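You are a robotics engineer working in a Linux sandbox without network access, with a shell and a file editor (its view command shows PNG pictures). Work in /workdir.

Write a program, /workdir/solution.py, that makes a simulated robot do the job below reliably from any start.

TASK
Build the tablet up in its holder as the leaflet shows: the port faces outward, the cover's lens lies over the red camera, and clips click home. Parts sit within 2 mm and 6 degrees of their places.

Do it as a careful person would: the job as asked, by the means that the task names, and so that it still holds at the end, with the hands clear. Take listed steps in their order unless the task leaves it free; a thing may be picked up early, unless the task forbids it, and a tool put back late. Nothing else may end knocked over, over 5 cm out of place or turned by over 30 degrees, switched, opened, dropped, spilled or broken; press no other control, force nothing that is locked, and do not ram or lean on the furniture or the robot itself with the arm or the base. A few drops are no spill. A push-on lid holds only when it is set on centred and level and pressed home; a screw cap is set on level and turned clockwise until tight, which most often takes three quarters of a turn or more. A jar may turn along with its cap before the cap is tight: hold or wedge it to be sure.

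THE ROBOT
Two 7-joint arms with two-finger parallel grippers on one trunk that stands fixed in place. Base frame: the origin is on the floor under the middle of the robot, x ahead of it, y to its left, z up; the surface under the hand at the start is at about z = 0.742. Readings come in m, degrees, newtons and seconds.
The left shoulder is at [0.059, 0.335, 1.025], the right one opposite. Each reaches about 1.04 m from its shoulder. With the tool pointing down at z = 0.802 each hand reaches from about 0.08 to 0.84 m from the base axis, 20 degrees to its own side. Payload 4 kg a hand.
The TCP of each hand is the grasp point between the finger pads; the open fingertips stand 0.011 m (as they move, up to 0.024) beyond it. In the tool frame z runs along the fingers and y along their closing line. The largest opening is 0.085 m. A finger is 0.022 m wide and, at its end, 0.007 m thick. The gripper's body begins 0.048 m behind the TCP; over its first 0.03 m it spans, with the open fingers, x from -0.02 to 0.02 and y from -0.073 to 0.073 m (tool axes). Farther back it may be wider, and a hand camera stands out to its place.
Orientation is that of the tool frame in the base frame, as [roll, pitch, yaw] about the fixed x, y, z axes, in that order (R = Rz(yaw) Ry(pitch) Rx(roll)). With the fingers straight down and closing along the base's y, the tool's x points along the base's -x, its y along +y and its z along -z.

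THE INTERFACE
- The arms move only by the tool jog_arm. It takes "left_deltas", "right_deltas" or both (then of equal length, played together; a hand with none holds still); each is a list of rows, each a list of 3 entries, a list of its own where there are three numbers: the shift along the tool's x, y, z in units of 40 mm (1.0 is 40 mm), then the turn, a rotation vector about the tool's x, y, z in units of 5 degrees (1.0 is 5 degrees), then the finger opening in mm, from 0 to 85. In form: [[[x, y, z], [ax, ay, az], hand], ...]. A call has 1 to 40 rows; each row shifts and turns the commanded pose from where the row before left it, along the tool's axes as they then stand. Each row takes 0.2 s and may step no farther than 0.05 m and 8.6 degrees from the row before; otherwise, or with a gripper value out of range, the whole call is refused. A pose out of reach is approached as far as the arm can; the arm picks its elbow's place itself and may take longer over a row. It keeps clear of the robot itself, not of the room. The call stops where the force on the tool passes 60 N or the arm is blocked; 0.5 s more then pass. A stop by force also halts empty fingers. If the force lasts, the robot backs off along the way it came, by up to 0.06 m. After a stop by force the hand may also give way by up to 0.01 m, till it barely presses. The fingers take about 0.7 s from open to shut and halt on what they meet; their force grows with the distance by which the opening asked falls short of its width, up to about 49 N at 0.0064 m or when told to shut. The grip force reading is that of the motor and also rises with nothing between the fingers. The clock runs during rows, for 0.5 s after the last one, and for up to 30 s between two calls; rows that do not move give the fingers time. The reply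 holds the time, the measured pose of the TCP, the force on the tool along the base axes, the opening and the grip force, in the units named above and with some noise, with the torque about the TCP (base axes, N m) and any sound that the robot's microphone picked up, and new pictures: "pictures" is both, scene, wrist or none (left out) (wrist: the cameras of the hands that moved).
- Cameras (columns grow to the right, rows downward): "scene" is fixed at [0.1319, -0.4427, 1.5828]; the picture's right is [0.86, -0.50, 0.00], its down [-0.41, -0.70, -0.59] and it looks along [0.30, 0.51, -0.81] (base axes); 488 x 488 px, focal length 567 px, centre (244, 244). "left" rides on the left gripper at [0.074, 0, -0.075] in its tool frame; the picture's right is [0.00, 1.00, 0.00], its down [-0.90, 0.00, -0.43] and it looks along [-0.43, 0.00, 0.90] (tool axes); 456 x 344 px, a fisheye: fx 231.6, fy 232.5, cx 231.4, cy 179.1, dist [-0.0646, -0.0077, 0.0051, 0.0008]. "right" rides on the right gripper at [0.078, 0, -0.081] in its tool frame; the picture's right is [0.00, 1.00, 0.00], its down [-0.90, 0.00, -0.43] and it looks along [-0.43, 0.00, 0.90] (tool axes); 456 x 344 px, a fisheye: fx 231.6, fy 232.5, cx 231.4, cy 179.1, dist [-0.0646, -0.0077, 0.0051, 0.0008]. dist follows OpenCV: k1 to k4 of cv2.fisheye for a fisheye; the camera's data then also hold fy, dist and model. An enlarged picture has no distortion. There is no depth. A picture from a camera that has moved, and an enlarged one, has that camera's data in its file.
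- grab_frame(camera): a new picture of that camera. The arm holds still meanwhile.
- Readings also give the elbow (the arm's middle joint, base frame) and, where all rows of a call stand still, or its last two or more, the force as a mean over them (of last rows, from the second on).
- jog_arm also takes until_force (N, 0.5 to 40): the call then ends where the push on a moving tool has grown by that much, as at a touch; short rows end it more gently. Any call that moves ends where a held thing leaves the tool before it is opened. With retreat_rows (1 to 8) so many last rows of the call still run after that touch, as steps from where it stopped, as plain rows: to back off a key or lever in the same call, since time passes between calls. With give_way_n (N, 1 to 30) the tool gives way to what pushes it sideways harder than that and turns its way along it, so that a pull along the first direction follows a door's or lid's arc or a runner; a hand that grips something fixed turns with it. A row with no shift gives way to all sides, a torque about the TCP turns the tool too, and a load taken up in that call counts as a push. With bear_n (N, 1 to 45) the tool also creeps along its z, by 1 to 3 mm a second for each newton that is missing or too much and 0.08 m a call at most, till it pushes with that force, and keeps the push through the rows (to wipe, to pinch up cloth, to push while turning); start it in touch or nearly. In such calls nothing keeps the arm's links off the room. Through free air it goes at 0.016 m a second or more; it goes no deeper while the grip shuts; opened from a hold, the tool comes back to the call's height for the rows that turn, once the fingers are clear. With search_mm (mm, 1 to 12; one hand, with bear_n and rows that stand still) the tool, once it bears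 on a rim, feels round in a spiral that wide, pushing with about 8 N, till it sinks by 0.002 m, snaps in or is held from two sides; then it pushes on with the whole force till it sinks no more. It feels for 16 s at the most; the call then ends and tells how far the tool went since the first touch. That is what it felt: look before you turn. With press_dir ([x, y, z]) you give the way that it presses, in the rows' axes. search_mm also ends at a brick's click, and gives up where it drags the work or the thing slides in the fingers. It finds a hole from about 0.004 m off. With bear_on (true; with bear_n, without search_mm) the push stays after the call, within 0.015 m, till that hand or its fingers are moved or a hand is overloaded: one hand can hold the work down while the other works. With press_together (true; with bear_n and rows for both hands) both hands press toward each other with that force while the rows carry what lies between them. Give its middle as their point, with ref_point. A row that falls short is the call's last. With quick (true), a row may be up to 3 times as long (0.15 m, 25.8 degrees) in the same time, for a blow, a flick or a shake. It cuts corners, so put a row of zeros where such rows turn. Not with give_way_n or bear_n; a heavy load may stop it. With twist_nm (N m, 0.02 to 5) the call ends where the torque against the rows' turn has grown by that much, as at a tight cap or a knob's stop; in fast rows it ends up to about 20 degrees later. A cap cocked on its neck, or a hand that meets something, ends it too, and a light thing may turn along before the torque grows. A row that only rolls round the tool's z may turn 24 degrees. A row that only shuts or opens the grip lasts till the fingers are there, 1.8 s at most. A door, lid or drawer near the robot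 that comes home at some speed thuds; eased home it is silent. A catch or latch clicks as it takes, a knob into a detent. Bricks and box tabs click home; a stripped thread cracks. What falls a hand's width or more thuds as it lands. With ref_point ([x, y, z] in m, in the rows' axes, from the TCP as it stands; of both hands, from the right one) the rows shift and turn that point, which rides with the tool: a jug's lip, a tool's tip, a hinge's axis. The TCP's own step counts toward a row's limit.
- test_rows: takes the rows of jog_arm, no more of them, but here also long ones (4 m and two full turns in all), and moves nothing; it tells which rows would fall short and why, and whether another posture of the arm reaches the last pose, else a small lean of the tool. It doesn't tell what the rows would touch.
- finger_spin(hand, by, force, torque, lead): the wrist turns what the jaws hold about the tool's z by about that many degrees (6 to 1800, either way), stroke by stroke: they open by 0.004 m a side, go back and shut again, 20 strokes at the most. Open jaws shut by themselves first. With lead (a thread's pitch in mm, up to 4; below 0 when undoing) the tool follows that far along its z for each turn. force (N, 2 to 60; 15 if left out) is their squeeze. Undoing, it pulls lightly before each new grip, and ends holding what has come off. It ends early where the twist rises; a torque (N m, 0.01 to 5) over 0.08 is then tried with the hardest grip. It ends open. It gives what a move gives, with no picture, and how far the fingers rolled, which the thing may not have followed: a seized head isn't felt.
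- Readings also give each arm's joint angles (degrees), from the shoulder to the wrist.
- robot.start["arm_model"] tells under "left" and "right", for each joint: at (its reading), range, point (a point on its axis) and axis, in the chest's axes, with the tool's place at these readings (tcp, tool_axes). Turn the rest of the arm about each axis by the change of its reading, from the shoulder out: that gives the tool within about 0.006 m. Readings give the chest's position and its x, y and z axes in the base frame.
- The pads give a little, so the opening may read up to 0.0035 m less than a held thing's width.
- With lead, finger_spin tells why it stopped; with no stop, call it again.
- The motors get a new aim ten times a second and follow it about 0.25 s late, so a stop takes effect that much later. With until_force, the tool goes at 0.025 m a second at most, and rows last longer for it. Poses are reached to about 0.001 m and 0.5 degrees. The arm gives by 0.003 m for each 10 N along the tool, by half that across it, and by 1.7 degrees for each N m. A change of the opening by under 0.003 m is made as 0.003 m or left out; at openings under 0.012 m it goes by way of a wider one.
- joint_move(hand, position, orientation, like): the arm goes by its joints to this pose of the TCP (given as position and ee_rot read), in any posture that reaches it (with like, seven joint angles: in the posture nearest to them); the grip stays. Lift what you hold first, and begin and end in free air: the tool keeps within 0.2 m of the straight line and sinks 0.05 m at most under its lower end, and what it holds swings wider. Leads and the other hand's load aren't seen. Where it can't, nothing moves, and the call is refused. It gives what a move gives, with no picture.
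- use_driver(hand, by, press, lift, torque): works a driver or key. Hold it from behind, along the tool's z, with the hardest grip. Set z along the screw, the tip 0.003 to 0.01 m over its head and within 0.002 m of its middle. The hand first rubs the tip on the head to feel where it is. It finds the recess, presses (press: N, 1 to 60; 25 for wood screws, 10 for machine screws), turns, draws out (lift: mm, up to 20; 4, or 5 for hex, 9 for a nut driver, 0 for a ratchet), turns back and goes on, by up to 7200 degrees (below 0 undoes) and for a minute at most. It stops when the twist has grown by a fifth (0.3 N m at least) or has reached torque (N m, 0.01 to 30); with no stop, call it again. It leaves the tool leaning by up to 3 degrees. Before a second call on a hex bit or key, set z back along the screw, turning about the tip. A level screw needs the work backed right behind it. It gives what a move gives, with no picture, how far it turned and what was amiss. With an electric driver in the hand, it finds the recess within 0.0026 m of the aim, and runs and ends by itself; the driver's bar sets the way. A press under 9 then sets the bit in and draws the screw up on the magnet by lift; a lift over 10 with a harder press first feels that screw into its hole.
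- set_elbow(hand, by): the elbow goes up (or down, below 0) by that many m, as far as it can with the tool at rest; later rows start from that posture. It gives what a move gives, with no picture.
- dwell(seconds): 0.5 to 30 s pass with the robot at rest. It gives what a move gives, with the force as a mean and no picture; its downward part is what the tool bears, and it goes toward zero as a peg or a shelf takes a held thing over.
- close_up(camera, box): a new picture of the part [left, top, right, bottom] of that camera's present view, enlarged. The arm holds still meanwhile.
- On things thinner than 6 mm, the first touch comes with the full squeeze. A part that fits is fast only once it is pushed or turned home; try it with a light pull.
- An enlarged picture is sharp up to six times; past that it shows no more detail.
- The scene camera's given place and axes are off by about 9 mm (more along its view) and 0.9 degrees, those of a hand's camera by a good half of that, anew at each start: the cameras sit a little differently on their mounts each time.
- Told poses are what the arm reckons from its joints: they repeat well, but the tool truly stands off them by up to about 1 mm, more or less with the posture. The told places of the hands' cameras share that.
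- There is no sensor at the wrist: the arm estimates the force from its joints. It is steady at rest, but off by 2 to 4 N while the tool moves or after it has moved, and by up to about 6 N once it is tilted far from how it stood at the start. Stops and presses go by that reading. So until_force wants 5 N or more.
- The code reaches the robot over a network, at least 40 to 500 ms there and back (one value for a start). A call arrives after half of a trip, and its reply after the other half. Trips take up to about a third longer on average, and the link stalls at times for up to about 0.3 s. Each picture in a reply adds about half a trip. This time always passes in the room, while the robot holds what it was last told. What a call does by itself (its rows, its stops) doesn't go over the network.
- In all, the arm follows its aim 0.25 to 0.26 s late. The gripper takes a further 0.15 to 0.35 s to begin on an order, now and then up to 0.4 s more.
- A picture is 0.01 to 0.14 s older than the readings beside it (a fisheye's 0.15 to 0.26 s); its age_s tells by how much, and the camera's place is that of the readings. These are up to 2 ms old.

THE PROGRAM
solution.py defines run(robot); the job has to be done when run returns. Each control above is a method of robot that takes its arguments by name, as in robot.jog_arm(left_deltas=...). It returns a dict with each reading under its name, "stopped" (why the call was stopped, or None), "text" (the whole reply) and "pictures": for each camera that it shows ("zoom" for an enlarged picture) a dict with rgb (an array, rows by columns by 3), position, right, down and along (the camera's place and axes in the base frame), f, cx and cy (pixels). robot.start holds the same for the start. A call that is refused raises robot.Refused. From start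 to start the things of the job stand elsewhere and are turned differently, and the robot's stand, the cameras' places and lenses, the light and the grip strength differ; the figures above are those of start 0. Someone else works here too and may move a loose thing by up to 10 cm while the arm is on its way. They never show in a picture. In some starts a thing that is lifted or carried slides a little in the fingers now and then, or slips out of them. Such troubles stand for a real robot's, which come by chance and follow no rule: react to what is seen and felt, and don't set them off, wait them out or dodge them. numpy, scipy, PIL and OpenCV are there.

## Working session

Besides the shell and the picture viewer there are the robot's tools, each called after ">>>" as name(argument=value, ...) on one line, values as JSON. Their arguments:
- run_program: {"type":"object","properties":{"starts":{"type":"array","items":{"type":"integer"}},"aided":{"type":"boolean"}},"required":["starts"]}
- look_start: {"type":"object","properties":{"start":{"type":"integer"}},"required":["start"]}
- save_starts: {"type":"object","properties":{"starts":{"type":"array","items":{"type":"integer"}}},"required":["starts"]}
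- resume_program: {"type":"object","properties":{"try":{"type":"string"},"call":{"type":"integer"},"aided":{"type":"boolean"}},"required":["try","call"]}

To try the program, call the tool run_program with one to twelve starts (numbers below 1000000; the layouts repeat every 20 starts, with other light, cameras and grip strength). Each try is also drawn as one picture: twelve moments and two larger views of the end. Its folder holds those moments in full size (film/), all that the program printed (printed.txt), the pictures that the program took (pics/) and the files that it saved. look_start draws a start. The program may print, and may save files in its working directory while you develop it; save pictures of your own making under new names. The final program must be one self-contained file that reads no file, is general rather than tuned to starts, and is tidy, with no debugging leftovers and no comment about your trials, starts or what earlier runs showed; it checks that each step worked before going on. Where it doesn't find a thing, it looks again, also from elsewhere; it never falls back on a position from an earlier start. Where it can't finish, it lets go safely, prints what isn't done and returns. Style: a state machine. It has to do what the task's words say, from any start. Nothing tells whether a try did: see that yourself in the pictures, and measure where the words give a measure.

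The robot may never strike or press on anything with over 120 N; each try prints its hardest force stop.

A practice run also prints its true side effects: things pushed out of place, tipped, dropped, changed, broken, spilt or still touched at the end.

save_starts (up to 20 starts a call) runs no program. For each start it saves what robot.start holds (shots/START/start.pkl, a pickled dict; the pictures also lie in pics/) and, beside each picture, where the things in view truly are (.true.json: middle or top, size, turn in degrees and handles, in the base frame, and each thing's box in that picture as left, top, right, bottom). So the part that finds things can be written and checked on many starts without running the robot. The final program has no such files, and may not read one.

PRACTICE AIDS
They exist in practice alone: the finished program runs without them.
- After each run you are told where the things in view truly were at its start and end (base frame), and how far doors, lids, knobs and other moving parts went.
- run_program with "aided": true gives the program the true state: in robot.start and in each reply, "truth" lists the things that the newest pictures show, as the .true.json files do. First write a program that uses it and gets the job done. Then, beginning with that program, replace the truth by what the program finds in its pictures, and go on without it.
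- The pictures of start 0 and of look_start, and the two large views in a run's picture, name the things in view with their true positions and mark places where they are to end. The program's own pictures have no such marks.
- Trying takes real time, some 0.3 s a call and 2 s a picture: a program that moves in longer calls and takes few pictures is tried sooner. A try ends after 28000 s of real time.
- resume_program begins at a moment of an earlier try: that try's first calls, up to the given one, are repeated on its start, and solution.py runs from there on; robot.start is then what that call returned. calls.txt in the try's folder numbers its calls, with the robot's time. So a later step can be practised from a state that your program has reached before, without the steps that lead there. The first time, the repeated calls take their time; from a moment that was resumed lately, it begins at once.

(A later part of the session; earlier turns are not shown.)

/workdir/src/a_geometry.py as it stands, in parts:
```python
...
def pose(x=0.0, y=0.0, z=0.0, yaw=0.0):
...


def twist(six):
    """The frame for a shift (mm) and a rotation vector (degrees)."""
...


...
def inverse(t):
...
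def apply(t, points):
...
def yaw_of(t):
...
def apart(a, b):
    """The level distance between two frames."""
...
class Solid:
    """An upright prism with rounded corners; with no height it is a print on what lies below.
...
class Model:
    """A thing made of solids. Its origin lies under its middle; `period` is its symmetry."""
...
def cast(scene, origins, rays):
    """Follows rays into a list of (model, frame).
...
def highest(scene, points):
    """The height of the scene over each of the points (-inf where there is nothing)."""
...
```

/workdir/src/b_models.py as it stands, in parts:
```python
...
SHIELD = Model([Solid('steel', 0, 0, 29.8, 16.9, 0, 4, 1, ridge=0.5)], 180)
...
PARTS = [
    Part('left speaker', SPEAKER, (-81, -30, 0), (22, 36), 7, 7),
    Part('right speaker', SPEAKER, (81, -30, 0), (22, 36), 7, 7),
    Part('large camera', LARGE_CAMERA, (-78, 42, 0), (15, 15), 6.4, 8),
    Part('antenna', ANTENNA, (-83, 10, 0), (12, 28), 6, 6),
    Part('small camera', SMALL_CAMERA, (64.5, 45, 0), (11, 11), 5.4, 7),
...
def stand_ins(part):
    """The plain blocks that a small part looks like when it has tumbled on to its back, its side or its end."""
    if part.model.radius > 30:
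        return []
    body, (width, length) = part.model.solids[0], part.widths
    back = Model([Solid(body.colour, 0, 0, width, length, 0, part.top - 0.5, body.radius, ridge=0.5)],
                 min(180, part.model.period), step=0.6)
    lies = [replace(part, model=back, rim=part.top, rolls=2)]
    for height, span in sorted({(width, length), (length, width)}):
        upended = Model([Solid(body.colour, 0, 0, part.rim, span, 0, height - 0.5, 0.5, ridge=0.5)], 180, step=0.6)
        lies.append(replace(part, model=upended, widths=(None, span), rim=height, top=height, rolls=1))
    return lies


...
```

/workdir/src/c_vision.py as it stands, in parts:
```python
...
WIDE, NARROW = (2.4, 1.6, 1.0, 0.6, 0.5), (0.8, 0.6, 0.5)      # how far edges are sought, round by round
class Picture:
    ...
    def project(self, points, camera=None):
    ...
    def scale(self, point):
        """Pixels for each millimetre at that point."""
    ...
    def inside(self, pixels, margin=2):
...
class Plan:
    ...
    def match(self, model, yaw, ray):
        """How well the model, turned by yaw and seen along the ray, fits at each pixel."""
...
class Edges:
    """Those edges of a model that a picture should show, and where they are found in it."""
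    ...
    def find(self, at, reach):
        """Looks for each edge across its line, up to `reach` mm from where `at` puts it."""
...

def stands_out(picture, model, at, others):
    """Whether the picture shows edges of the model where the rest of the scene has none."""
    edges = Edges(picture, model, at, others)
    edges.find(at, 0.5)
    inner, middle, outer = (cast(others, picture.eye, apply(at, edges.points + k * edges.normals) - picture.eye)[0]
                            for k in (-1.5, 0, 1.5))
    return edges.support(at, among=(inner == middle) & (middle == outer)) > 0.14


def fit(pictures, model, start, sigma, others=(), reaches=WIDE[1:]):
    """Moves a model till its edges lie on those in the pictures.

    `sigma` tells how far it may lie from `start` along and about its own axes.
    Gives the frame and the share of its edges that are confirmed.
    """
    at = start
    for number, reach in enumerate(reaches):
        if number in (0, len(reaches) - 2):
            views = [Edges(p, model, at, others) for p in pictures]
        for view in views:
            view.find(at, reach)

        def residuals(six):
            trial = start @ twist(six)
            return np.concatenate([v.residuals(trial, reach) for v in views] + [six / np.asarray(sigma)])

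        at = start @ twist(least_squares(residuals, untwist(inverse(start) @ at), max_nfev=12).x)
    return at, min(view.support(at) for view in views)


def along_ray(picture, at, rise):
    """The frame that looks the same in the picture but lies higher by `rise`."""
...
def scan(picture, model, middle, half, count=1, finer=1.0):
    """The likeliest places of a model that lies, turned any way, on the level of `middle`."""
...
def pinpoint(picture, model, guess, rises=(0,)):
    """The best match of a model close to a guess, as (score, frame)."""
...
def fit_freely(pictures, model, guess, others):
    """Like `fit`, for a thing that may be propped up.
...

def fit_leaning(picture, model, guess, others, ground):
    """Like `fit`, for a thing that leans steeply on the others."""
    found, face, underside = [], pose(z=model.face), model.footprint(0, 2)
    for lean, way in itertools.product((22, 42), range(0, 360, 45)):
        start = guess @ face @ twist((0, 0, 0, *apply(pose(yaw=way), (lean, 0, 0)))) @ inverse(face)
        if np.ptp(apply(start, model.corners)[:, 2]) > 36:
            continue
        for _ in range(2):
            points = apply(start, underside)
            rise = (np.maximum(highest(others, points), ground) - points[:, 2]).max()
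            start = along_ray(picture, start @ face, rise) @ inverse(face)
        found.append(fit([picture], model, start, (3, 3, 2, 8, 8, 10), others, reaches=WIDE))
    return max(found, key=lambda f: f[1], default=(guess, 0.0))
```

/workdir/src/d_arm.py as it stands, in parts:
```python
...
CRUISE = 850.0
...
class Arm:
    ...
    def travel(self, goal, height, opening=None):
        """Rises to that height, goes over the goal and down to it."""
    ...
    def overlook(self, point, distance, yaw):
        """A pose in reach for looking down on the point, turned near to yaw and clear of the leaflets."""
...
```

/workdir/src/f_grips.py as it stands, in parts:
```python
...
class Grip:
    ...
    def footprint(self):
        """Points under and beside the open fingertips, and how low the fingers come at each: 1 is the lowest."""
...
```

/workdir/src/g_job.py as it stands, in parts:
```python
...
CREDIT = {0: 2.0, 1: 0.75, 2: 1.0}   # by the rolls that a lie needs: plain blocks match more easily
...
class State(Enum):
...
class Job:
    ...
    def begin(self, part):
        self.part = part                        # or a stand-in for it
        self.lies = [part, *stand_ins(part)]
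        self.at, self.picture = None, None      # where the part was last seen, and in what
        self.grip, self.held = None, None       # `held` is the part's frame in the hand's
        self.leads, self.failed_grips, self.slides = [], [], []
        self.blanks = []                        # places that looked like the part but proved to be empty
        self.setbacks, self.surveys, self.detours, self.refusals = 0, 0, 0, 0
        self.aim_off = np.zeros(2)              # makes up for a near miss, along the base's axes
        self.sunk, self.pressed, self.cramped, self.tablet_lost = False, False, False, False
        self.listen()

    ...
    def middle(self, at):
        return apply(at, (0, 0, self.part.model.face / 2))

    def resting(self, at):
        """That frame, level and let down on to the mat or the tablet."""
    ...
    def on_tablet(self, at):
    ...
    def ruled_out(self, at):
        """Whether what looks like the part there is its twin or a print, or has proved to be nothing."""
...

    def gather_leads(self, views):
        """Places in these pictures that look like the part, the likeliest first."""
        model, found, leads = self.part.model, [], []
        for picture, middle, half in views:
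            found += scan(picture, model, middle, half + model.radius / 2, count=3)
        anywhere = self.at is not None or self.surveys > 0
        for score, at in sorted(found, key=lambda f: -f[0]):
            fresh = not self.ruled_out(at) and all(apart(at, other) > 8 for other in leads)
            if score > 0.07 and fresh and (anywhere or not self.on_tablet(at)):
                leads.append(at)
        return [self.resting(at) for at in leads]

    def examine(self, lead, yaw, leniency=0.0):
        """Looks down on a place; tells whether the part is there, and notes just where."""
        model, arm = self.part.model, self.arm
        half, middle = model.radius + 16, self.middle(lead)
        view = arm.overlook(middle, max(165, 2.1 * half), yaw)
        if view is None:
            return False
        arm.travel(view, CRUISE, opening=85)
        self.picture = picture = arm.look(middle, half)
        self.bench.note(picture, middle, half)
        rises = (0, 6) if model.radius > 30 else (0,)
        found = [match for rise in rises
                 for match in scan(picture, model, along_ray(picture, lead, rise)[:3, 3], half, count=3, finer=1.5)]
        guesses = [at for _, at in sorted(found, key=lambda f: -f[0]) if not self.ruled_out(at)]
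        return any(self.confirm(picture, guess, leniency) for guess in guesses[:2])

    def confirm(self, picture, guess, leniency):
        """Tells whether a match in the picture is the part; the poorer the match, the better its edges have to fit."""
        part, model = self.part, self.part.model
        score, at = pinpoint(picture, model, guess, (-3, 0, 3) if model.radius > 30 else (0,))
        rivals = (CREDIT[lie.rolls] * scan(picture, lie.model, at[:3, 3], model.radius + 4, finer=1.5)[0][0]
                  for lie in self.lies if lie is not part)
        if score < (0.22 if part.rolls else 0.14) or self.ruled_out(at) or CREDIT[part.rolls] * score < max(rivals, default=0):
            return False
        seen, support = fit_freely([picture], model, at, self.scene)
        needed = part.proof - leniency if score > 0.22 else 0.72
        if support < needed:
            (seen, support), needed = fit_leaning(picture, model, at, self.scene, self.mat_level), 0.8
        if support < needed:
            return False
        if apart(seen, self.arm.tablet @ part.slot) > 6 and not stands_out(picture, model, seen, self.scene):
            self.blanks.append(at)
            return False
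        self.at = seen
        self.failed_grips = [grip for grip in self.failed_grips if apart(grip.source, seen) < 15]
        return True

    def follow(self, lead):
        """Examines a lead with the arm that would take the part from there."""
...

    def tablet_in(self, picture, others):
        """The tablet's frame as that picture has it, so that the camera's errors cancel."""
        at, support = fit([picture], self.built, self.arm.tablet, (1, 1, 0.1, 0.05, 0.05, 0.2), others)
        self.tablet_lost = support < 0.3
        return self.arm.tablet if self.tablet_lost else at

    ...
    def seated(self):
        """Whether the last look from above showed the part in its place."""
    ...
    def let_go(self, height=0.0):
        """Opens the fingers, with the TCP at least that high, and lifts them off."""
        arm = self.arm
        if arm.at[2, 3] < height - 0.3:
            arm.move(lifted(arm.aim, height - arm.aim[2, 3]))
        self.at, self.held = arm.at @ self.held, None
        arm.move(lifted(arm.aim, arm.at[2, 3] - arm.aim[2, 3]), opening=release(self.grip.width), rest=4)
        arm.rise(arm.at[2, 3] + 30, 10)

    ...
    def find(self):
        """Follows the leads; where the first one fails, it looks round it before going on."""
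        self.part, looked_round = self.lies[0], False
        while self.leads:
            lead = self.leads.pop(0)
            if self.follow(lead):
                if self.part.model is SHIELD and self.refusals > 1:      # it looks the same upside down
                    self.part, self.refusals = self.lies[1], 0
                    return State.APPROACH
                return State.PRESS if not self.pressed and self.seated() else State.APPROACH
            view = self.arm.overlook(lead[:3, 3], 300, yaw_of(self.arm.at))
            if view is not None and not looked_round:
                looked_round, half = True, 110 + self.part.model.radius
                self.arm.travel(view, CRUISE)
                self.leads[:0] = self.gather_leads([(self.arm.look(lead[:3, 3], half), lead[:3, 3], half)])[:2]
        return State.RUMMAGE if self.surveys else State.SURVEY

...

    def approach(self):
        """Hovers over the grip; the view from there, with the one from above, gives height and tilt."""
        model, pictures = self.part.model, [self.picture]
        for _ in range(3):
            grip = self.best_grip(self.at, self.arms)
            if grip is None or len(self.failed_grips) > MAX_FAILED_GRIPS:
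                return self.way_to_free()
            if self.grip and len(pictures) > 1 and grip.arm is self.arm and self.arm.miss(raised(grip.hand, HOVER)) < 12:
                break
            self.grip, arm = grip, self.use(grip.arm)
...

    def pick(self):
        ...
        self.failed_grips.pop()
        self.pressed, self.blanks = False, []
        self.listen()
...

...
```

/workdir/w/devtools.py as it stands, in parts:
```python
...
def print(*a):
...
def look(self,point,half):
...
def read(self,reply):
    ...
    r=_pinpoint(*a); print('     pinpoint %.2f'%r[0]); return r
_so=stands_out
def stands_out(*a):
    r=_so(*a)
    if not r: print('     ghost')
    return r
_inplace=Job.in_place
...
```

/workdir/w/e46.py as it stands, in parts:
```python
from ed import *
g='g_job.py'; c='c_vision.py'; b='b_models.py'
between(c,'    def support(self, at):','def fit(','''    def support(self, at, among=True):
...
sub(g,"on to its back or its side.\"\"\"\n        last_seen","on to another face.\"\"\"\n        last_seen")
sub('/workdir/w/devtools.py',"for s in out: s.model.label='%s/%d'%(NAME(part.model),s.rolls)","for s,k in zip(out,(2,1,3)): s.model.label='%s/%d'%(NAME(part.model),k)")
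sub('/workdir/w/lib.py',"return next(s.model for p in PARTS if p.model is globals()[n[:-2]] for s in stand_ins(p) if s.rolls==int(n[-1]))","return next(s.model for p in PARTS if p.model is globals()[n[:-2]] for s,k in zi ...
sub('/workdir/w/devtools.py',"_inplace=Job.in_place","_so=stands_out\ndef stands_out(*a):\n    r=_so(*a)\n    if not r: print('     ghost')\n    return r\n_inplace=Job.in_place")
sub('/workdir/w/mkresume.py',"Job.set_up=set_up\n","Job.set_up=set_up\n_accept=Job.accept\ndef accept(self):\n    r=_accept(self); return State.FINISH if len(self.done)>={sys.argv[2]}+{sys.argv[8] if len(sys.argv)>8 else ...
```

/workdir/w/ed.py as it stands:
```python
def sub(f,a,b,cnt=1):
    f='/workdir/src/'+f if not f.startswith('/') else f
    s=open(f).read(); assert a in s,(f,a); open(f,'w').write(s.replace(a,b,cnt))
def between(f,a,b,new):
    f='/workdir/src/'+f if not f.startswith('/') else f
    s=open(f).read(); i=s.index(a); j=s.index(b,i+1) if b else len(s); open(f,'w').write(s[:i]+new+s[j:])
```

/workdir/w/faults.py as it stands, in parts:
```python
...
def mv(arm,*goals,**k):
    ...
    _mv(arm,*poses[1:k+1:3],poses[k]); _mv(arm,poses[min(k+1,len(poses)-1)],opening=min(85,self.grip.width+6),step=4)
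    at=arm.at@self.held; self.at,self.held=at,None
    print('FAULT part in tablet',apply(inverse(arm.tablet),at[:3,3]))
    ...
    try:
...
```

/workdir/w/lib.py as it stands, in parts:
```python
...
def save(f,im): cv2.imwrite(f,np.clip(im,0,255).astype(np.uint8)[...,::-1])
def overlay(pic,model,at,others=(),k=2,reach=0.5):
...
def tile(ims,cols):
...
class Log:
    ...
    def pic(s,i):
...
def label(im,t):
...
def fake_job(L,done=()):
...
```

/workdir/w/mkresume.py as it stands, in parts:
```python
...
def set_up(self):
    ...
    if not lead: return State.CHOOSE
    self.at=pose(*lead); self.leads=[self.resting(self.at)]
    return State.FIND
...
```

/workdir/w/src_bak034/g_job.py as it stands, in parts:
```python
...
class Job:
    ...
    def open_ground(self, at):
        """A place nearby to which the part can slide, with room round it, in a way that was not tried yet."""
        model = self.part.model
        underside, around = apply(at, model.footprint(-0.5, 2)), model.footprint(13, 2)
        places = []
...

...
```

View /workdir/w/a.png

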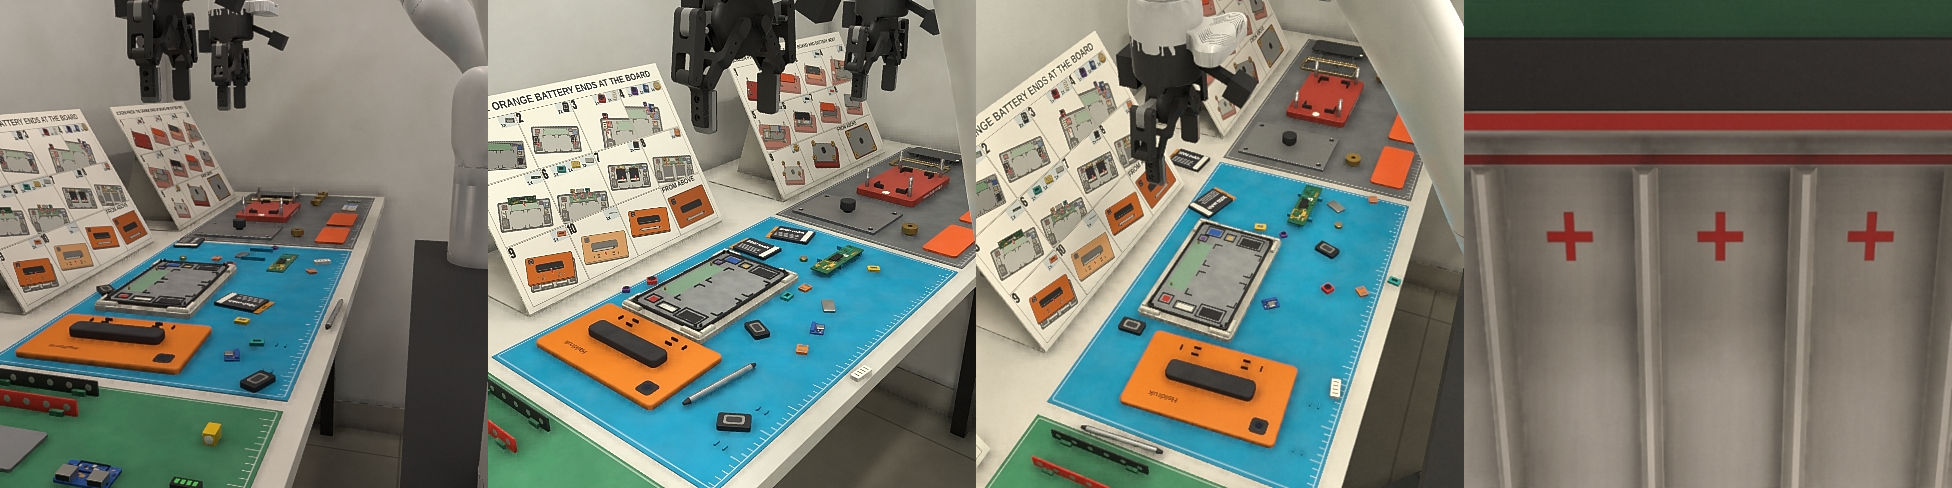

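```bash
cd /workdir/w && cat > t58.py <<'EOF'
import glob,re,collections,numpy as np
Q=collections.defaultdict(list)
for run in sorted(glob.glob('/workdir/runs/0[34]*/dev.txt')):
    txt=open(run).read().split('\n')
    for n,l in enumerate(txt):
        if not l.startswith('APPROACH'): continue
        k=n-1; c=[]
        while txt[k].startswith('   ') and 'pinpoint' not in txt[k]:
            m=re.match(r'\s+#(\d+) (\S+) (\S+) q=(\S+)',txt[k])
            if m and m[3]!='built': c.append((float(m[4]),m[3]))
            k-=1
        out=next((t for t in txt[n+1:] if re.match(r'^(CARRY|SET_ASIDE|[a-z].*: |NUDGE|SHOVE)',t) and not t.startswith('true')),'')
        if c and out[:5] in('CARRY','SET_A'): Q[max(c)[1]].append((max(c)[0],float(txt[k].split()[-1]) if 'pinpoint' in txt[k] else 0))
for k,v in sorted(Q.items()): print(k,len(v),'q',sorted(a for a,b in v)[:7],'score',sorted(b for a,b in v)[:5])
EOF
python3 t58.py
```

```text
ANTENNA 23 q [0.62, 0.63, 0.63, 0.64, 0.65, 0.66, 0.68] score [0.55, 0.65, 0.65, 0.67, 0.67]
ANTENNA/2 6 q [0.75, 0.79, 0.99, 0.99, 0.99, 0.99] score [0.86, 0.88, 0.89, 0.9, 0.91]
BATTERY 37 q [0.6, 0.69, 0.73, 0.75, 0.76, 0.81, 0.82] score [0.27, 0.32, 0.33, 0.34, 0.34]
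BOARD 27 q [0.54, 0.57, 0.63, 0.66, 0.68, 0.7, 0.7] score [0.23, 0.25, 0.29, 0.3, 0.37]
BRIDGE 31 q [0.83, 0.87, 0.91, 0.94, 0.94, 0.94, 0.95] score [0.64, 0.66, 0.68, 0.71, 0.71]
BRIDGE/2 3 q [0.93, 0.93, 0.93] score [0.82, 0.84, 0.84]
COVER 19 q [0.88, 0.88, 0.93, 0.94, 0.94, 0.94, 0.94] score [0.71, 0.72, 0.73, 0.74, 0.75]
LARGE_CAMERA 20 q [0.85, 0.85, 0.87, 0.87, 0.88, 0.9, 0.9] score [0.69, 0.7, 0.7, 0.72, 0.74]
LARGE_CAMERA/2 3 q [0.84, 0.84, 0.91] score [0.77, 0.82, 0.85]
MODEM 24 q [0.81, 0.82, 0.82, 0.86, 0.86, 0.88, 0.88] score [0.4, 0.67, 0.67, 0.68, 0.68]
MODEM/2 6 q [0.77, 0.78, 0.79, 0.82, 0.83, 0.9] score [0.38, 0.72, 0.73, 0.74, 0.77]
MOTOR 21 q [0.85, 0.87, 0.88, 0.88, 0.89, 0.89, 0.9] score [0.6, 0.74, 0.76, 0.77, 0.79]
MOTOR/2 4 q [0.85, 0.85, 0.88, 0.9] score [0.85, 0.88, 0.89, 0.89]
PEN 12 q [0.78, 0.8, 0.83, 0.86, 0.86, 0.87, 0.87] score [0.34, 0.35, 0.36, 0.37, 0.37]
PORT 24 q [0.59, 0.61, 0.62, 0.62, 0.62, 0.64, 0.68] score [0.43, 0.46, 0.47, 0.48, 0.48]
PORT/2 2 q [0.8, 0.81] score [0.76, 0.77]
READER 19 q [0.93, 0.93, 0.95, 0.95, 0.95, 0.95, 0.95] score [0.81, 0.82, 0.82, 0.82, 0.83]
READER/2 3 q [0.86, 0.9, 0.9] score [0.88, 0.89, 0.89]
SHIELD 19 q [0.63, 0.67, 0.68, 0.69, 0.72, 0.72, 0.74] score [0.67, 0.7, 0.72, 0.77, 0.77]
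SMALL_CAMERA 21 q [0.7, 0.73, 0.88, 0.9, 0.91, 0.92, 0.95] score [0.64, 0.69, 0.71, 0.72, 0.73]
SMALL_CAMERA/2 3 q [0.81, 0.86, 0.94] score [0.78, 0.79, 0.79]
SPEAKER 43 q [0.65, 0.72, 0.74, 0.74, 0.78, 0.8, 0.83] score [0.25, 0.32, 0.61, 0.73, 0.78]
SPEAKER/2 2 q [0.72, 0.78] score [0.79, 0.87]
```

```bash
cd /workdir/w && cat > e47.py <<'EOF'
from ed import *
g='g_job.py'; c='c_vision.py'
between(c,'def stands_out(','def fit(','''def unexplained(picture, edges, at, others):
    """Which edge points of a model are seen where the rest of the scene has no edge of its own."""
    inner, middle, outer = (cast(others, picture.eye, apply(at, edges.points + k * edges.normals) - picture.eye)[0]
                            for k in (-1.5, 0, 1.5))
    return (inner == middle) & (middle == outer)


def stands_out(picture, model, at, others):
    """Whether the picture shows edges of the model that the rest of the scene does not account for."""
    edges = Edges(picture, model, at, others)
    edges.find(at, 0.5)
    return edges.support(at, among=unexplained(picture, edges, at, others)) > 0.14


''')
between(c,'def fit_leaning(',None,'''def fit_perched(picture, model, guess, others, ground, leans):
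    """Like `fit`, for a thing that lies on another or leans on it by about one of these angles."""
    face, underside = pose(z=model.face), model.footprint(0, 2)
    starts = [along_ray(picture, guess, rise) for rise in (6, 10, 21)]
    for lean, way in itertools.product(leans, range(0, 360, 45)):
        start = guess @ face @ twist((0, 0, 0, *apply(pose(yaw=way), (lean, 0, 0)))) @ inverse(face)
        for _ in range(2):
            points = apply(start, underside)
            rise = (np.maximum(highest(others, points), ground) - points[:, 2]).max()
            start = along_ray(picture, start @ face, rise) @ inverse(face)
        if np.ptp(points[:, 2]) < 36:
            starts.append(start)
    return max((fit([picture], model, start, (3, 3, 2, 8, 8, 10), others, reaches=WIDE) for start in starts),
               key=lambda f: f[1])
''')
between(g,'    def gather_leads(','    def examine(','''    def matches(self, views, finer=1.0):
        """Places in these pictures that look like the part, the likeliest first; the tablet's own edges don't count."""
        model, slot, found = self.part.model, self.arm.tablet @ self.part.slot, []
        for picture, middle, half in views:
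            for score, at in scan(picture, model, middle, half, count=6, finer=finer):
                if apart(at, slot) > 9:
                    score *= unexplained(picture, model, at, self.scene)[model.points[:, 2] > 0].mean()
                if score > 0.07 and not self.ruled_out(at):
                    found.append((score, at))
        return [at for _, at in sorted(found, key=lambda f: -f[0])]

    def gather_leads(self, views):
        """The distinct matches in these pictures; the tablet counts once the part has been lost."""
        leads, lost = [], self.at is not None or self.surveys > 0
        for at in self.matches([(picture, middle, half + self.part.model.radius / 2) for picture, middle, half in views]):
            if all(apart(at, other) > 8 for other in leads) and (lost or not self.on_tablet(at)):
                leads.append(at)
        return [self.resting(at) for at in leads]

''')
between(g,'''        rises = (0, 6) if model.radius > 30''','''    def confirm(''','''        levels = [along_ray(picture, lead, rise)[:3, 3] for rise in ((0, 6) if model.radius > 30 else (0,))]
        guesses = self.matches([(picture, level, half) for level in levels], finer=1.5)
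        return any(self.confirm(picture, guess, leniency) for guess in guesses[:2])

''')
between(g,'''        if score < (0.22 if part.rolls''','''        if apart(seen, self.arm.tablet''','''        plain = len(model.solids) == 1
        if score < (0.22 if plain else 0.14) or self.ruled_out(at) or CREDIT[part.rolls] * score < max(rivals, default=0):
            return False
        seen, support = fit_freely([picture], model, at, self.scene)
        if support < (part.proof - leniency if score > (0.55 if plain else 0.22) else 0.72):
            by_tablet = highest(self.scene, apply(at, model.footprint(4, 4))).max() > self.mat_level
            leans = (22, 42) if by_tablet or not plain else ()
            seen, support = fit_perched(picture, model, at, self.scene, self.mat_level, leans)
            if support < (0.65 if score > 0.55 else 0.8):
                return False
''')
between(g,'''        self.part, looked_round''','''    def approach(''','''        self.part, self.glances = self.lies[0], []
        while self.leads:
            lead = self.leads.pop(0)
            if self.follow(lead):
                if self.part.model is SHIELD and self.refusals > 1:      # it looks the same upside down
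                    self.part, self.refusals = self.lies[1], 0
                    return State.APPROACH
                return State.PRESS if not self.pressed and self.seated() else State.APPROACH
            view = self.arm.overlook(lead[:3, 3], 300, yaw_of(self.arm.at))
            if view is not None and not self.glances:
                half = 110 + self.part.model.radius
                self.arm.travel(view, CRUISE)
                self.glances.append((self.arm.look(lead[:3, 3], half), lead[:3, 3], half))
                self.leads[:0] = self.gather_leads(self.glances)[:2]
        return State.RUMMAGE if self.surveys or self.at is not None else State.SURVEY

    def rummage(self):
        """Looks whether the part has tumbled on to another face, first of all near where it was lost."""
        last_seen = [] if self.at is None else [self.resting(self.at)]
        for self.part in self.lies[1:]:
            leads = self.gather_leads(self.views if self.surveys else self.glances)
            near = [lead for lead in leads if last_seen and apart(lead, last_seen[0]) < 90]
            if any(map(self.follow, near[:2] + last_seen + leads[:self.surveys])):
                return State.APPROACH
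        self.part = self.lies[0]
        return State.SURVEY

''')
sub(g,'''        self.leads, self.failed_grips, self.slides = [], [], []''','''        self.leads, self.glances, self.failed_grips, self.slides = [], [], [], []''')
EOF
python3 e47.py && ./mk.sh w/devtools.py w/resume.py && sed -n '/def examine/,/def follow(/p' ../src/g_job.py
```

```text
    def examine(self, lead, yaw, leniency=0.0):
        """Looks down on a place; tells whether the part is there, and notes just where."""
        model, arm = self.part.model, self.arm
        half, middle = model.radius + 16, self.middle(lead)
        view = arm.overlook(middle, max(165, 2.1 * half), yaw)
        if view is None:
            return False
        arm.travel(view, CRUISE, opening=85)
        self.picture = picture = arm.look(middle, half)
        self.bench.note(picture, middle, half)
        levels = [along_ray(picture, lead, rise)[:3, 3] for rise in ((0, 6) if model.radius > 30 else (0,))]
        guesses = self.matches([(picture, level, half) for level in levels], finer=1.5)
        return any(self.confirm(picture, guess, leniency) for guess in guesses[:2])

    def confirm(self, picture, guess, leniency):
        """Tells whether a match in the picture is the part; the poorer the match, the better its edges have to fit."""
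        part, model = self.part, self.part.model
        score, at = pinpoint(picture, model, guess, (-3, 0, 3) if model.radius > 30 else (0,))
        rivals = (CREDIT[lie.rolls] * scan(picture, lie.model, at[:3, 3], model.radius + 4, finer=1.5)[0][0]
                  for lie in self.lies if lie is not part)
        plain = len(model.solids) == 1
        if score < (0.22 if plain else 0.14) or self.ruled_out(at) or CREDIT[part.rolls] * score < max(rivals, default=0):
            return False
        seen, support = fit_freely([picture], model, at, self.scene)
        if support < (part.proof - leniency if score > (0.55 if plain else 0.22) else 0.72):
            by_tablet = highest(self.scene, apply(at, model.footprint(4, 4))).max() > self.mat_level
            leans = (22, 42) if by_tablet or not plain else ()
            seen, support = fit_perched(picture, model, at, self.scene, self.mat_level, leans)
            if support < (0.65 if score > 0.55 else 0.8):
                return False
        if apart(seen, self.arm.tablet @ part.slot) > 6 and not stands_out(picture, model, seen, self.scene):
            self.blanks.append(at)
            return False
        self.at = seen
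        self.failed_grips = [grip for grip in self.failed_grips if apart(grip.source, seen) < 15]
        return True

    def follow(self, lead):
```

>>> resume_program(try="039_start6", call=387, aided=true)

```text
start 6: the program ran to its end; ended at 2229 s after 457 calls; force stops 0; side effects: none; picture: runs/041_start6/film.png
truly, at the start (base frame, m): tablet speaker middle [0.312, 0.205, 0.745], turned -26.0 degrees; tablet speaker middle [0.612, -0.021, 0.745], turned -135.0 degrees; antenna block middle [0.317, -0.252, 0.745], turned 115.0 degrees; vibration motor middle [0.564, -0.218, 0.745], turned 100.0 degrees; charging port board middle [0.358, 0.149, 0.745], turned 17.0 degrees; large camera middle [0.469, -0.197, 0.746], turned 50.0 degrees; small camera middle [0.419, -0.325, 0.745], turned -17.0 degrees; tablet main board middle [0.383, -0.237, 0.744], turned -93.0 degrees; tablet battery middle [0.594, -0.33, 0.745], turned -175.0 degrees; tablet battery middle [0.392, -0.02, 0.745], turned 75.0 degrees; battery bridge middle [0.504, -0.231, 0.744], turned 171.0 degrees; battery bridge middle [0.325, -0.194, 0.744], turned 36.0 degrees; shield can middle [0.466, -0.264, 0.744], turned 80.0 degrees; card reader middle [0.376, 0.046, 0.744], turned -7.0 degrees; modem module middle [0.339, 0.107, 0.744], turned 12.0 degrees; tablet back cover middle [0.504, 0.148, 0.753], turned 1.0 degrees
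truly, at the end (base frame, m): tablet speaker middle [0.49, 0.021, 0.757], turned -90.0 degrees; tablet speaker middle [0.49, -0.141, 0.757], turned -90.0 degrees; antenna block middle [0.529, 0.023, 0.757], turned -90.0 degrees; vibration motor middle [0.525, -0.141, 0.757], turned 119.0 degrees; charging port board middle [0.553, -0.145, 0.757], turned -90.0 degrees; large camera middle [0.561, 0.018, 0.758], turned 89.0 degrees; small camera middle [0.565, -0.124, 0.757], turned 0.0 degrees; tablet main board middle [0.56, -0.06, 0.756], turned -90.0 degrees; tablet battery middle [0.593, -0.33, 0.745], turned -174.0 degrees; tablet battery middle [0.392, -0.02, 0.745], turned 75.0 degrees; battery bridge middle [0.504, -0.231, 0.744], turned 171.0 degrees; battery bridge middle [0.325, -0.194, 0.744], turned 36.0 degrees; shield can middle [0.506, -0.195, 0.757], turned 29.0 degrees; card reader middle [0.565, -0.029, 0.759], turned 90.0 degrees; modem module middle [0.565, -0.091, 0.759], turned 90.0 degrees; tablet back cover middle [0.504, 0.148, 0.753], turned 1.0 degrees
Not done: shield can, left battery, right battery, left bridge, right bridge, cover, pen
```

```bash
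cd /workdir && cat > w/c.sh <<'EOF'
#!/bin/bash
# c.sh RUN from count: very compact log
d=$(ls -d /workdir/runs/$1*/ | head -1)
grep -vE " fit " $d/dev.txt | sed -E 's/, cpu [0-9]+//; s/ +/ /g; s/ d \[.*//; s/\.0([,)])/\1/g; s/fit_freely //' | cut -c1-130 | tr '\n' '|' | sed 's/| pinpoint/ p/g; s/| ghost/ GHOST/g; s/|/\n/g' | tail -n +${2:-1} | head -${3:-40}
EOF
chmod +x w/c.sh; w/c.sh 041 4 48
```

```text
FIND shield can [call 17, 931 s] p 0.28
 #0 SHIELD q=0.62 [ 526.14 -148.75 753.94] yaw -179.9 tilt 0.2 p 0.24
 #20 SHIELD q=0.96 [ 496.27 -145.16 753.92] yaw 0.1 tilt 0.5 GHOST
 leads [(543, -125, 754, 0), (554, -150, 757, 0), (526, -142, 757, 0), (472, -143, 755, 91)] p 0.32
 #21 SHIELD q=0.45 [ 535.66 -103.94 754.27] yaw 90.2 tilt 0.2 p 0.33
 #41 SHIELD q=0.48 [ 525.49 -133.8 754.31] yaw 90.2 tilt 0.1 p 0.38
 #61 SHIELD q=0.38 [ 542.5 -124.38 757.28] yaw -2.5 tilt 0.1 p 0.30
 #81 SHIELD q=0.55 [ 526.16 -134.26 757.28] yaw 90.0 tilt 0.2
RUMMAGE shield can [call 26, 962 s]
 leads [(543, -125, 754, 0), (484, -139, 761, 172), (472, -143, 757, 90), (526, -142, 757, 0)] p 0.32 p 0.31 p 0.35 p 0.28 p 0.18 p 0.32
 leads [(573, -166, 755, 90), (469, -166, 755, 90), (469, -136, 754, 0), (584, -154, 755, 0)] p 0.60
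 #101 SHIELD/1 q=0.88 [ 575.91 -166.22 755.28] yaw 90.2 tilt 0.8 GHOST p 0.63 p 0.60
 #102 SHIELD/1 q=0.90 [ 466.54 -166.17 755.27] yaw 90.1 tilt 0.1 GHOST p 0.61 p 0.28 p 0.39
 #103 SHIELD/1 q=0.75 [ 501.81 -167.43 756.68] yaw 90.0 tilt 0.8
APPROACH shield can [call 38, 992 s]
 #104 SHIELD/1 q=0.32 [ 487.83 -166.88 762.53] yaw 90.6 tilt 7.5
shield can, approach: it is not seen there from close by
RECOVER shield can [call 40, 998 s]
FIND shield can [call 41, 1000 s] p 0.19
 leads [(543, -123, 754, 0), (471, -142, 754, 91), (525, -140, 757, 0)] p 0.32
 #105 SHIELD q=0.39 [ 536.82 -103.95 754.27] yaw 89.2 tilt 0.1 p 0.32
 #125 SHIELD q=0.49 [ 525.6 -133.72 754.31] yaw 90.0 tilt 0.0 p 0.35
 #145 SHIELD q=0.48 [ 477.46 -118.83 754.27] yaw 0.2 tilt 0.2 p 0.38
 #165 SHIELD q=0.74 [ 471.07 -142.16 754.26] yaw 90.1 tilt 0.2 GHOST
RUMMAGE shield can [call 49, 1033 s]
 leads [(543, -123, 754, 0), (484, -138, 761, 172)] p 0.31 p 0.17 p 0.35 p 0.12 p 0.18
 leads [(580, -294, 742, 98), (591, -292, 742, 98), (553, -92, 756, 172)] p 0.27
 #166 SHIELD/1 q=0.40 [ 500.68 -169.46 751.27] yaw 87.2 tilt 0.2 GHOST p 0.26
 leads [(570, -289, 742, 101), (426, -52, 742, 159), (457, -152, 755, 0)] p 0.08 p 0.17 p 0.17
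SURVEY shield can [call 61, 1079 s]
 leads [(533, 475, 742, 0), (534, 544, 742, 0), (452, -405, 742, 91), (533, 521, 742, 173), (206, -345, 742, 0)]
FIND shield can [call 86, 1122 s] p 0.44
 #186 SHIELD q=0.63 [533.61 452.62 742.12] yaw -0.1 tilt 0.2 p 0.38
 #190 SHIELD q=0.56 [533.67 476.89 742.12] yaw -0.1 tilt 0.3
 leads [(413, 396, 742, 0), (533, 453, 742, 0), (543, 594, 742, 91), (533, 563, 742, 0), (533, 476, 742, 0)] p 0.23
 #194 SHIELD q=0.61 [396.8 395.94 742.12] yaw -0.5 tilt 0.3 p 0.21 p 0.37
 #198 SHIELD q=0.55 [533.78 454.56 742.12] yaw -0.1 tilt 0.3 p 0.37
 #202 SHIELD q=0.54 [533.81 472.61 742.12] yaw -0.1 tilt 0.2 p 0.36
 #206 SHIELD q=0.55 [533.36 543.18 742.12] yaw -0.1 tilt 0.3 p 0.41
 #210 SHIELD q=0.60 [533.31 518.88 742.12] yaw -0.1 tilt 0.3 p 0.43
 #214 SHIELD q=0.52 [ 457.13 -397.39 742.12] yaw -0.1 tilt 0.2 p 0.42
 #218 SHIELD q=0.55 [ 450.67 -403.85 742.12] yaw 89.9 tilt 0.2 p 0.42
 #222 SHIELD q=0.69 [533.45 497.1 742.13] yaw -0.2 tilt 0.3 p 0.37
 #226 SHIELD q=0.60 [533.5 521.46 742.12] yaw -0.1 tilt 0.2
RUMMAGE shield can [call 108, 1194 s]
 leads [(452, -405, 742, 90), (533, 475, 742, 0), (496, 521, 742, 0), (534, 544, 742, 0), (601, -404, 742, 90)] p 0.37 p 0.26 p 0.35 p 0.18 p 0.42 p 0.43
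 leads [(416, -33, 742, 164), (419, -21, 742, 164), (599, -298, 742, 98), (586, -305, 742, 98), (211, -341, 742, 90)] p 0.53 p 0.49 p 0.48 p 0.33 p 0.01 p 0.39 p 0.45
 leads [(605, -294, 742, 87), (601, -307, 742, 87), (546, 467, 742, 0), (546, 488, 742, 0), (546, 509, 742, 0)] p 0.41 p 0.39 p 0.47 p 0.30 p 0.17 p 0.11 p 0.64
```

```bash
cd /workdir/w && cat > t59.py <<'EOF'
from lib import *
L=Log('041_start6'); part=PARTS[10]; m=stand_ins(part)[2].model; ims=[]
for i in L.L['pics']:
    P=L.pic(i); c=np.array([506,-195,742.3+m.face])
    if i<30 and P.inside(P.project(c),25):
        s,at=scan(P,m,np.array([506,-195,742.3]),12,finer=1.5)[0]; s2,a2=pinpoint(P,m,at)
        a3,q=fit_freely([P],m,a2,[]); print(i,'%.2f'%s,at[:3,3],round(yaw_of(at)),'%.2f q %.2f'%(s2,q),'scale %.1f'%P.scale(c))
        im=overlay(P,m,a3,[]); u,v=(P.project(c)*2).astype(int); r=int(P.scale(c)*2*25); im=cv2.copyMakeBorder(im,r,r,r,r,0)
        ims.append(label(cv2.resize(im[v:v+2*r,u:u+2*r],(300,300)),str(i)))
save('a.png',tile(ims[:5],5))
EOF
python3 t59.py
```

```text
1 0.61 [ 506.48 -194.52  742.3 ] 29 0.50 q 0.77 scale 1.5
2 0.57 [ 506.48 -195.    742.3 ] 29 0.60 q 0.61 scale 1.5
3 0.54 [ 506.48 -195.    742.3 ] 29 0.46 q 0.86 scale 1.0
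9 0.39 [ 506.48 -195.48  742.3 ] 29 0.41 q 0.78 scale 1.3
19 0.32 [ 507.9  -197.38  742.3 ] 29 0.31 q 0.93 scale 7.3
20 0.69 [ 506.   -194.52  742.3 ] 29 0.59 q 0.52 scale 1.4
25 0.32 [ 507.43 -197.38  742.3 ] 29 0.35 q 0.92 scale 7.3
26 0.28 [ 507.43 -197.38  742.3 ] 29 0.05 q 0.89 scale 7.5
```

View /workdir/w/a.png

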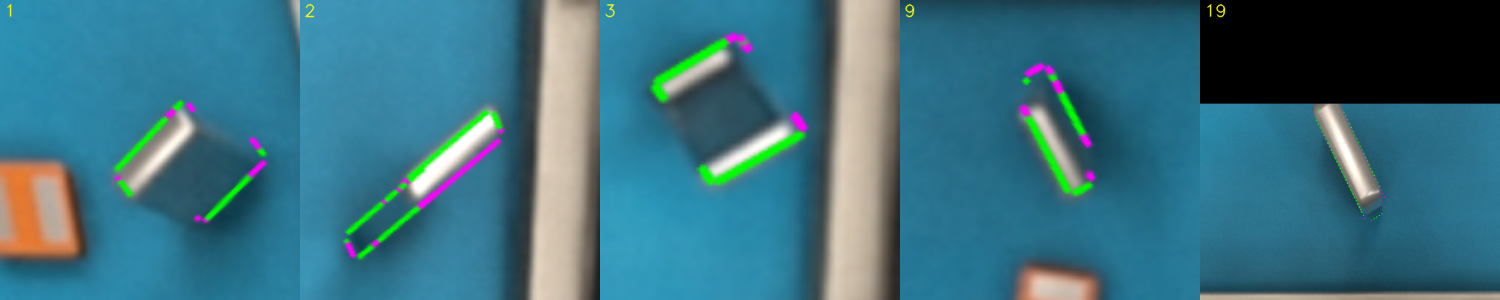

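```bash
cd /workdir/w && cat > e48.py <<'EOF'
from ed import *
g='g_job.py'; c='c_vision.py'; b='b_models.py'
sub(b,"upended = Model([Solid(body.colour, 0, 0, part.rim, span, 0, height - 0.5, 0.5, ridge=0.5)], 180, step=0.6)","upended = Model([Solid(body.colour, 0, 0, part.rim, span, height - 0.5, radius=0.5, ridge=0.5)], 180, step=0.6)")
sub(c,'''def stands_out(picture, model, at, others):
    """Whether the picture shows edges of the model that the rest of the scene does not account for."""''','''def novelty(picture, model, at, others):
    """The share of the model's edges that the picture shows and that the rest of the scene does not account for."""''')
sub(c,"at, others)) > 0.14","at, others))")
sub(g,"> 6 and not stands_out(picture, model, seen, self.scene):","> 6 and novelty(picture, model, seen, self.scene) < (0.3 if plain else 0.14):")
sub(g,"count=6, finer=finer","count=15, finer=finer")
sub(g,'''        self.grip, self.held = None, None  ''','''        self.lost_at = None                     # where it slipped out of the fingers
        self.grip, self.held = None, None  ''')
sub(g,'''            self.at, self.held = arm.at @ self.held, None
        arm.rise(CRUISE - 30 if''','''            self.at = self.lost_at = arm.at @ self.held
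            self.held = None
        arm.rise(CRUISE - 30 if''')
sub(g,"self.pressed, self.blanks = False, []","self.pressed, self.blanks, self.lost_at = False, [], None")
between(g,'''            view = self.arm.overlook(lead[:3, 3], 300''','''        return State.RUMMAGE''','''            if not self.glances:
                self.glance_at(lead if self.lost_at is None else self.resting(self.lost_at))
                self.leads[:0] = self.gather_leads(self.glances)[:2]
''')
sub(g,'''    def tablet_in(self''','''    def glance_at(self, at):
        """Takes a wide view round a place."""
        middle, half = at[:3, 3], 110 + self.part.model.radius
        view = self.arm.overlook(middle, 300, yaw_of(self.arm.at))
        if view is not None:
            self.arm.travel(view, CRUISE)
            self.glances.append((self.arm.look(middle, half), middle, half))

    def tablet_in(self''')
sub(g,"last_seen = [] if self.at is None else [self.resting(self.at)]","last_seen = [self.resting(at) for at in (self.lost_at, self.at) if at is not None][:1]")
sub('/workdir/w/devtools.py',"_so=stands_out\ndef stands_out(*a):\n    r=_so(*a)\n    if not r: print('     ghost')\n","_so=novelty\ndef novelty(*a):\n    r=_so(*a)\n    if r<0.3: print('     ghost %.2f'%r)\n")
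sub('/workdir/w/faults.py',"self.at,self.held=at,None","self.at,self.lost_at,self.held=at,at,None")
sub('/workdir/w/mkresume.py',"self.at=pose(*lead);","self.at=self.lost_at=pose(*lead);")
EOF
python3 e48.py && cat > t60.py <<'EOF'
from lib import *
L=Log('041_start6'); j=fake_job(L,range(10)); j.begin(PARTS[10]); j.at=pose(518,-156.5,770); mid=j.resting(j.at)[:3,3]
for i in (9,):
  for j.part in j.lies:
    t=time.time(); r=j.gather_leads([(L.pic(i),mid,127)]); print(i,j.part.rolls,[(*a[:3,3].round().tolist(),round(yaw_of(a))) for a in r[:5]],'%.1fs'%(time.time()-t))
j.part=j.lies[3]
for i in (19,25,26):
    P=L.pic(i); G=j.matches([(P,np.array([506,-190,742.3]),25)],1.5); print(i,[g[:3,3] for g in G[:2]], j.confirm(P,G[0],0), j.at[:3,3])
L=Log('038_start3'); j=fake_job(L,[]); j.begin(PARTS[0]); j.at=j.arm.tablet@pose(-105,10,16); mid=j.resting(j.at)[:3,3]; print('true',apply(j.arm.tablet,(-126,13,0)))
for i in (25,27):
  for j.part in j.lies:
    r=j.gather_leads([(L.pic(i),mid,127)]); print(i,j.part.rolls,[(*a[:3,3].round().tolist(),round(yaw_of(a))) for a in r[:4]])
EOF
python3 t60.py
```

```text
9 0 [(419.0, -39.0, 742.0, 82), (566.0, -56.0, 758.0, 91), (494.0, -142.0, 761.0, 0), (477.0, -62.0, 754.0, 0), (535.0, -82.0, 754.0, 91)] 0.8s
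9 2 [(494.0, -142.0, 761.0, 0), (575.0, -148.0, 754.0, 90), (472.0, -70.0, 754.0, 90), (536.0, -82.0, 754.0, 90), (472.0, -37.0, 754.0, 90)] 0.8s
9 1 [(426.0, -40.0, 742.0, 164), (514.0, -142.0, 754.0, 0), (469.0, -136.0, 754.0, 0), (574.0, -166.0, 755.0, 90), (584.0, -154.0, 755.0, 0)] 0.7s
9 1 [(507.0, -193.0, 742.0, 29), (572.0, -283.0, 742.0, 87), (594.0, -282.0, 742.0, 87), (429.0, -50.0, 742.0, 159), (547.0, -99.0, 756.0, 0)] 0.4s
19 [array([ 506.48, -194.76,  742.3 ]), array([ 494.57, -168.57,  742.3 ])] True [ 505.9  -193.74  742.28]
25 [array([ 506.48, -194.76,  742.3 ]), array([ 494.57, -169.05,  742.3 ])] True [ 506.01 -193.78  742.29]
26 [array([ 506.48, -194.76,  742.3 ]), array([ 494.57, -169.05,  742.3 ])] True [ 506.32 -194.95  742.3 ]
true [533.06 166.18 753.7 ]
25 0 [(493.0, 119.0, 754.0, 89), (527.0, 124.0, 754.0, 95), (491.0, 227.0, 742.0, 89), (564.0, 118.0, 754.0, 89)]
25 2 [(486.0, 227.0, 742.0, 89), (479.0, 119.0, 754.0, 89), (534.0, 162.0, 742.0, 102), (564.0, 111.0, 754.0, 7)]
25 1 [(531.0, 164.0, 742.0, 95), (486.0, 217.0, 742.0, 89), (491.0, 132.0, 754.0, 89), (571.0, 127.0, 754.0, 164)]
25 1 [(494.0, 213.0, 742.0, 89), (535.0, 163.0, 742.0, 100), (508.0, 124.0, 754.0, 0), (499.0, 129.0, 754.0, 100)]
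27 0 [(493.0, 119.0, 754.0, 89), (486.0, 228.0, 742.0, 89), (496.0, 235.0, 742.0, 0), (528.0, 124.0, 754.0, 95)]
27 2 [(485.0, 231.0, 742.0, 89), (534.0, 162.0, 742.0, 95), (498.0, 229.0, 742.0, 14), (529.0, 125.0, 754.0, 89)]
27 1 [(533.0, 165.0, 742.0, 95), (487.0, 219.0, 742.0, 89), (492.0, 132.0, 754.0, 89), (471.0, 142.0, 755.0, 102)]
27 1 [(501.0, 226.0, 742.0, 0), (402.0, 220.0, 742.0, 0), (494.0, 217.0, 742.0, 89), (537.0, 166.0, 742.0, 100)]
```

```bash
cd /workdir/w && python3 - <<'EOF'
from ed import *
sub('g_job.py',"        return apply(at, (0, 0, self.part.model.face / 2))","        model = self.part.model\n        return apply(at, (0, 0, (model.box.bottom + model.face) / 2))")
EOF
python3 mkresume.py 039_start6 10 right 518 -156.5 770 0 1 && ./mk.sh w/devtools.py w/resume.py
```

```text
(no output)
```

>>> resume_program(try="039_start6", call=387, aided=true)

```text
start 6: the program ran to its end; ended at 1214 s after 129 calls; force stops 1, the hardest at 62 N; side effects: none; picture: runs/042_start6/film.png
truly, at the start (base frame, m): tablet speaker middle [0.312, 0.205, 0.745], turned -26.0 degrees; tablet speaker middle [0.612, -0.021, 0.745], turned -135.0 degrees; antenna block middle [0.317, -0.252, 0.745], turned 115.0 degrees; vibration motor middle [0.564, -0.218, 0.745], turned 100.0 degrees; charging port board middle [0.358, 0.149, 0.745], turned 17.0 degrees; large camera middle [0.469, -0.197, 0.746], turned 50.0 degrees; small camera middle [0.419, -0.325, 0.745], turned -17.0 degrees; tablet main board middle [0.383, -0.237, 0.744], turned -93.0 degrees; tablet battery middle [0.594, -0.33, 0.745], turned -175.0 degrees; tablet battery middle [0.392, -0.02, 0.745], turned 75.0 degrees; battery bridge middle [0.504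, -0.231, 0.744], turned 171.0 degrees; battery bridge middle [0.325, -0.194, 0.744], turned 36.0 degrees; shield can middle [0.466, -0.264, 0.744], turned 80.0 degrees; card reader middle [0.376, 0.046, 0.744], turned -7.0 degrees; modem module middle [0.339, 0.107, 0.744], turned 12.0 degrees; tablet back cover middle [0.504, 0.148, 0.753], turned 1.0 degrees
truly, at the end (base frame, m): tablet speaker middle [0.491, 0.021, 0.757], turned -90.0 degrees; tablet speaker middle [0.491, -0.141, 0.757], turned -90.0 degrees; antenna block middle [0.53, 0.024, 0.757], turned -90.0 degrees; vibration motor middle [0.526, -0.141, 0.757], turned 119.0 degrees; charging port board middle [0.553, -0.144, 0.757], turned -90.0 degrees; large camera middle [0.562, 0.018, 0.758], turned 90.0 degrees; small camera middle [0.566, -0.124, 0.757], turned 0.0 degrees; tablet main board middle [0.561, -0.06, 0.756], turned -90.0 degrees; tablet battery middle [0.594, -0.33, 0.745], turned -175.0 degrees; tablet battery middle [0.392, -0.02, 0.745], turned 75.0 degrees; battery bridge middle [0.504, -0.231, 0.744], turned 171.0 degrees; battery bridge middle [0.325, -0.194, 0.744], turned 36.0 degrees; shield can middle [0.564, -0.06, 0.761], turned 90.0 degrees; card reader middle [0.566, -0.029, 0.759], turned 90.0 degrees; modem module middle [0.566, -0.091, 0.759], turned 90.0 degrees; tablet back cover middle [0.504, 0.148, 0.753], turned 1.0 degrees
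Not done: left battery, right battery, left bridge, right bridge, cover, pen
```

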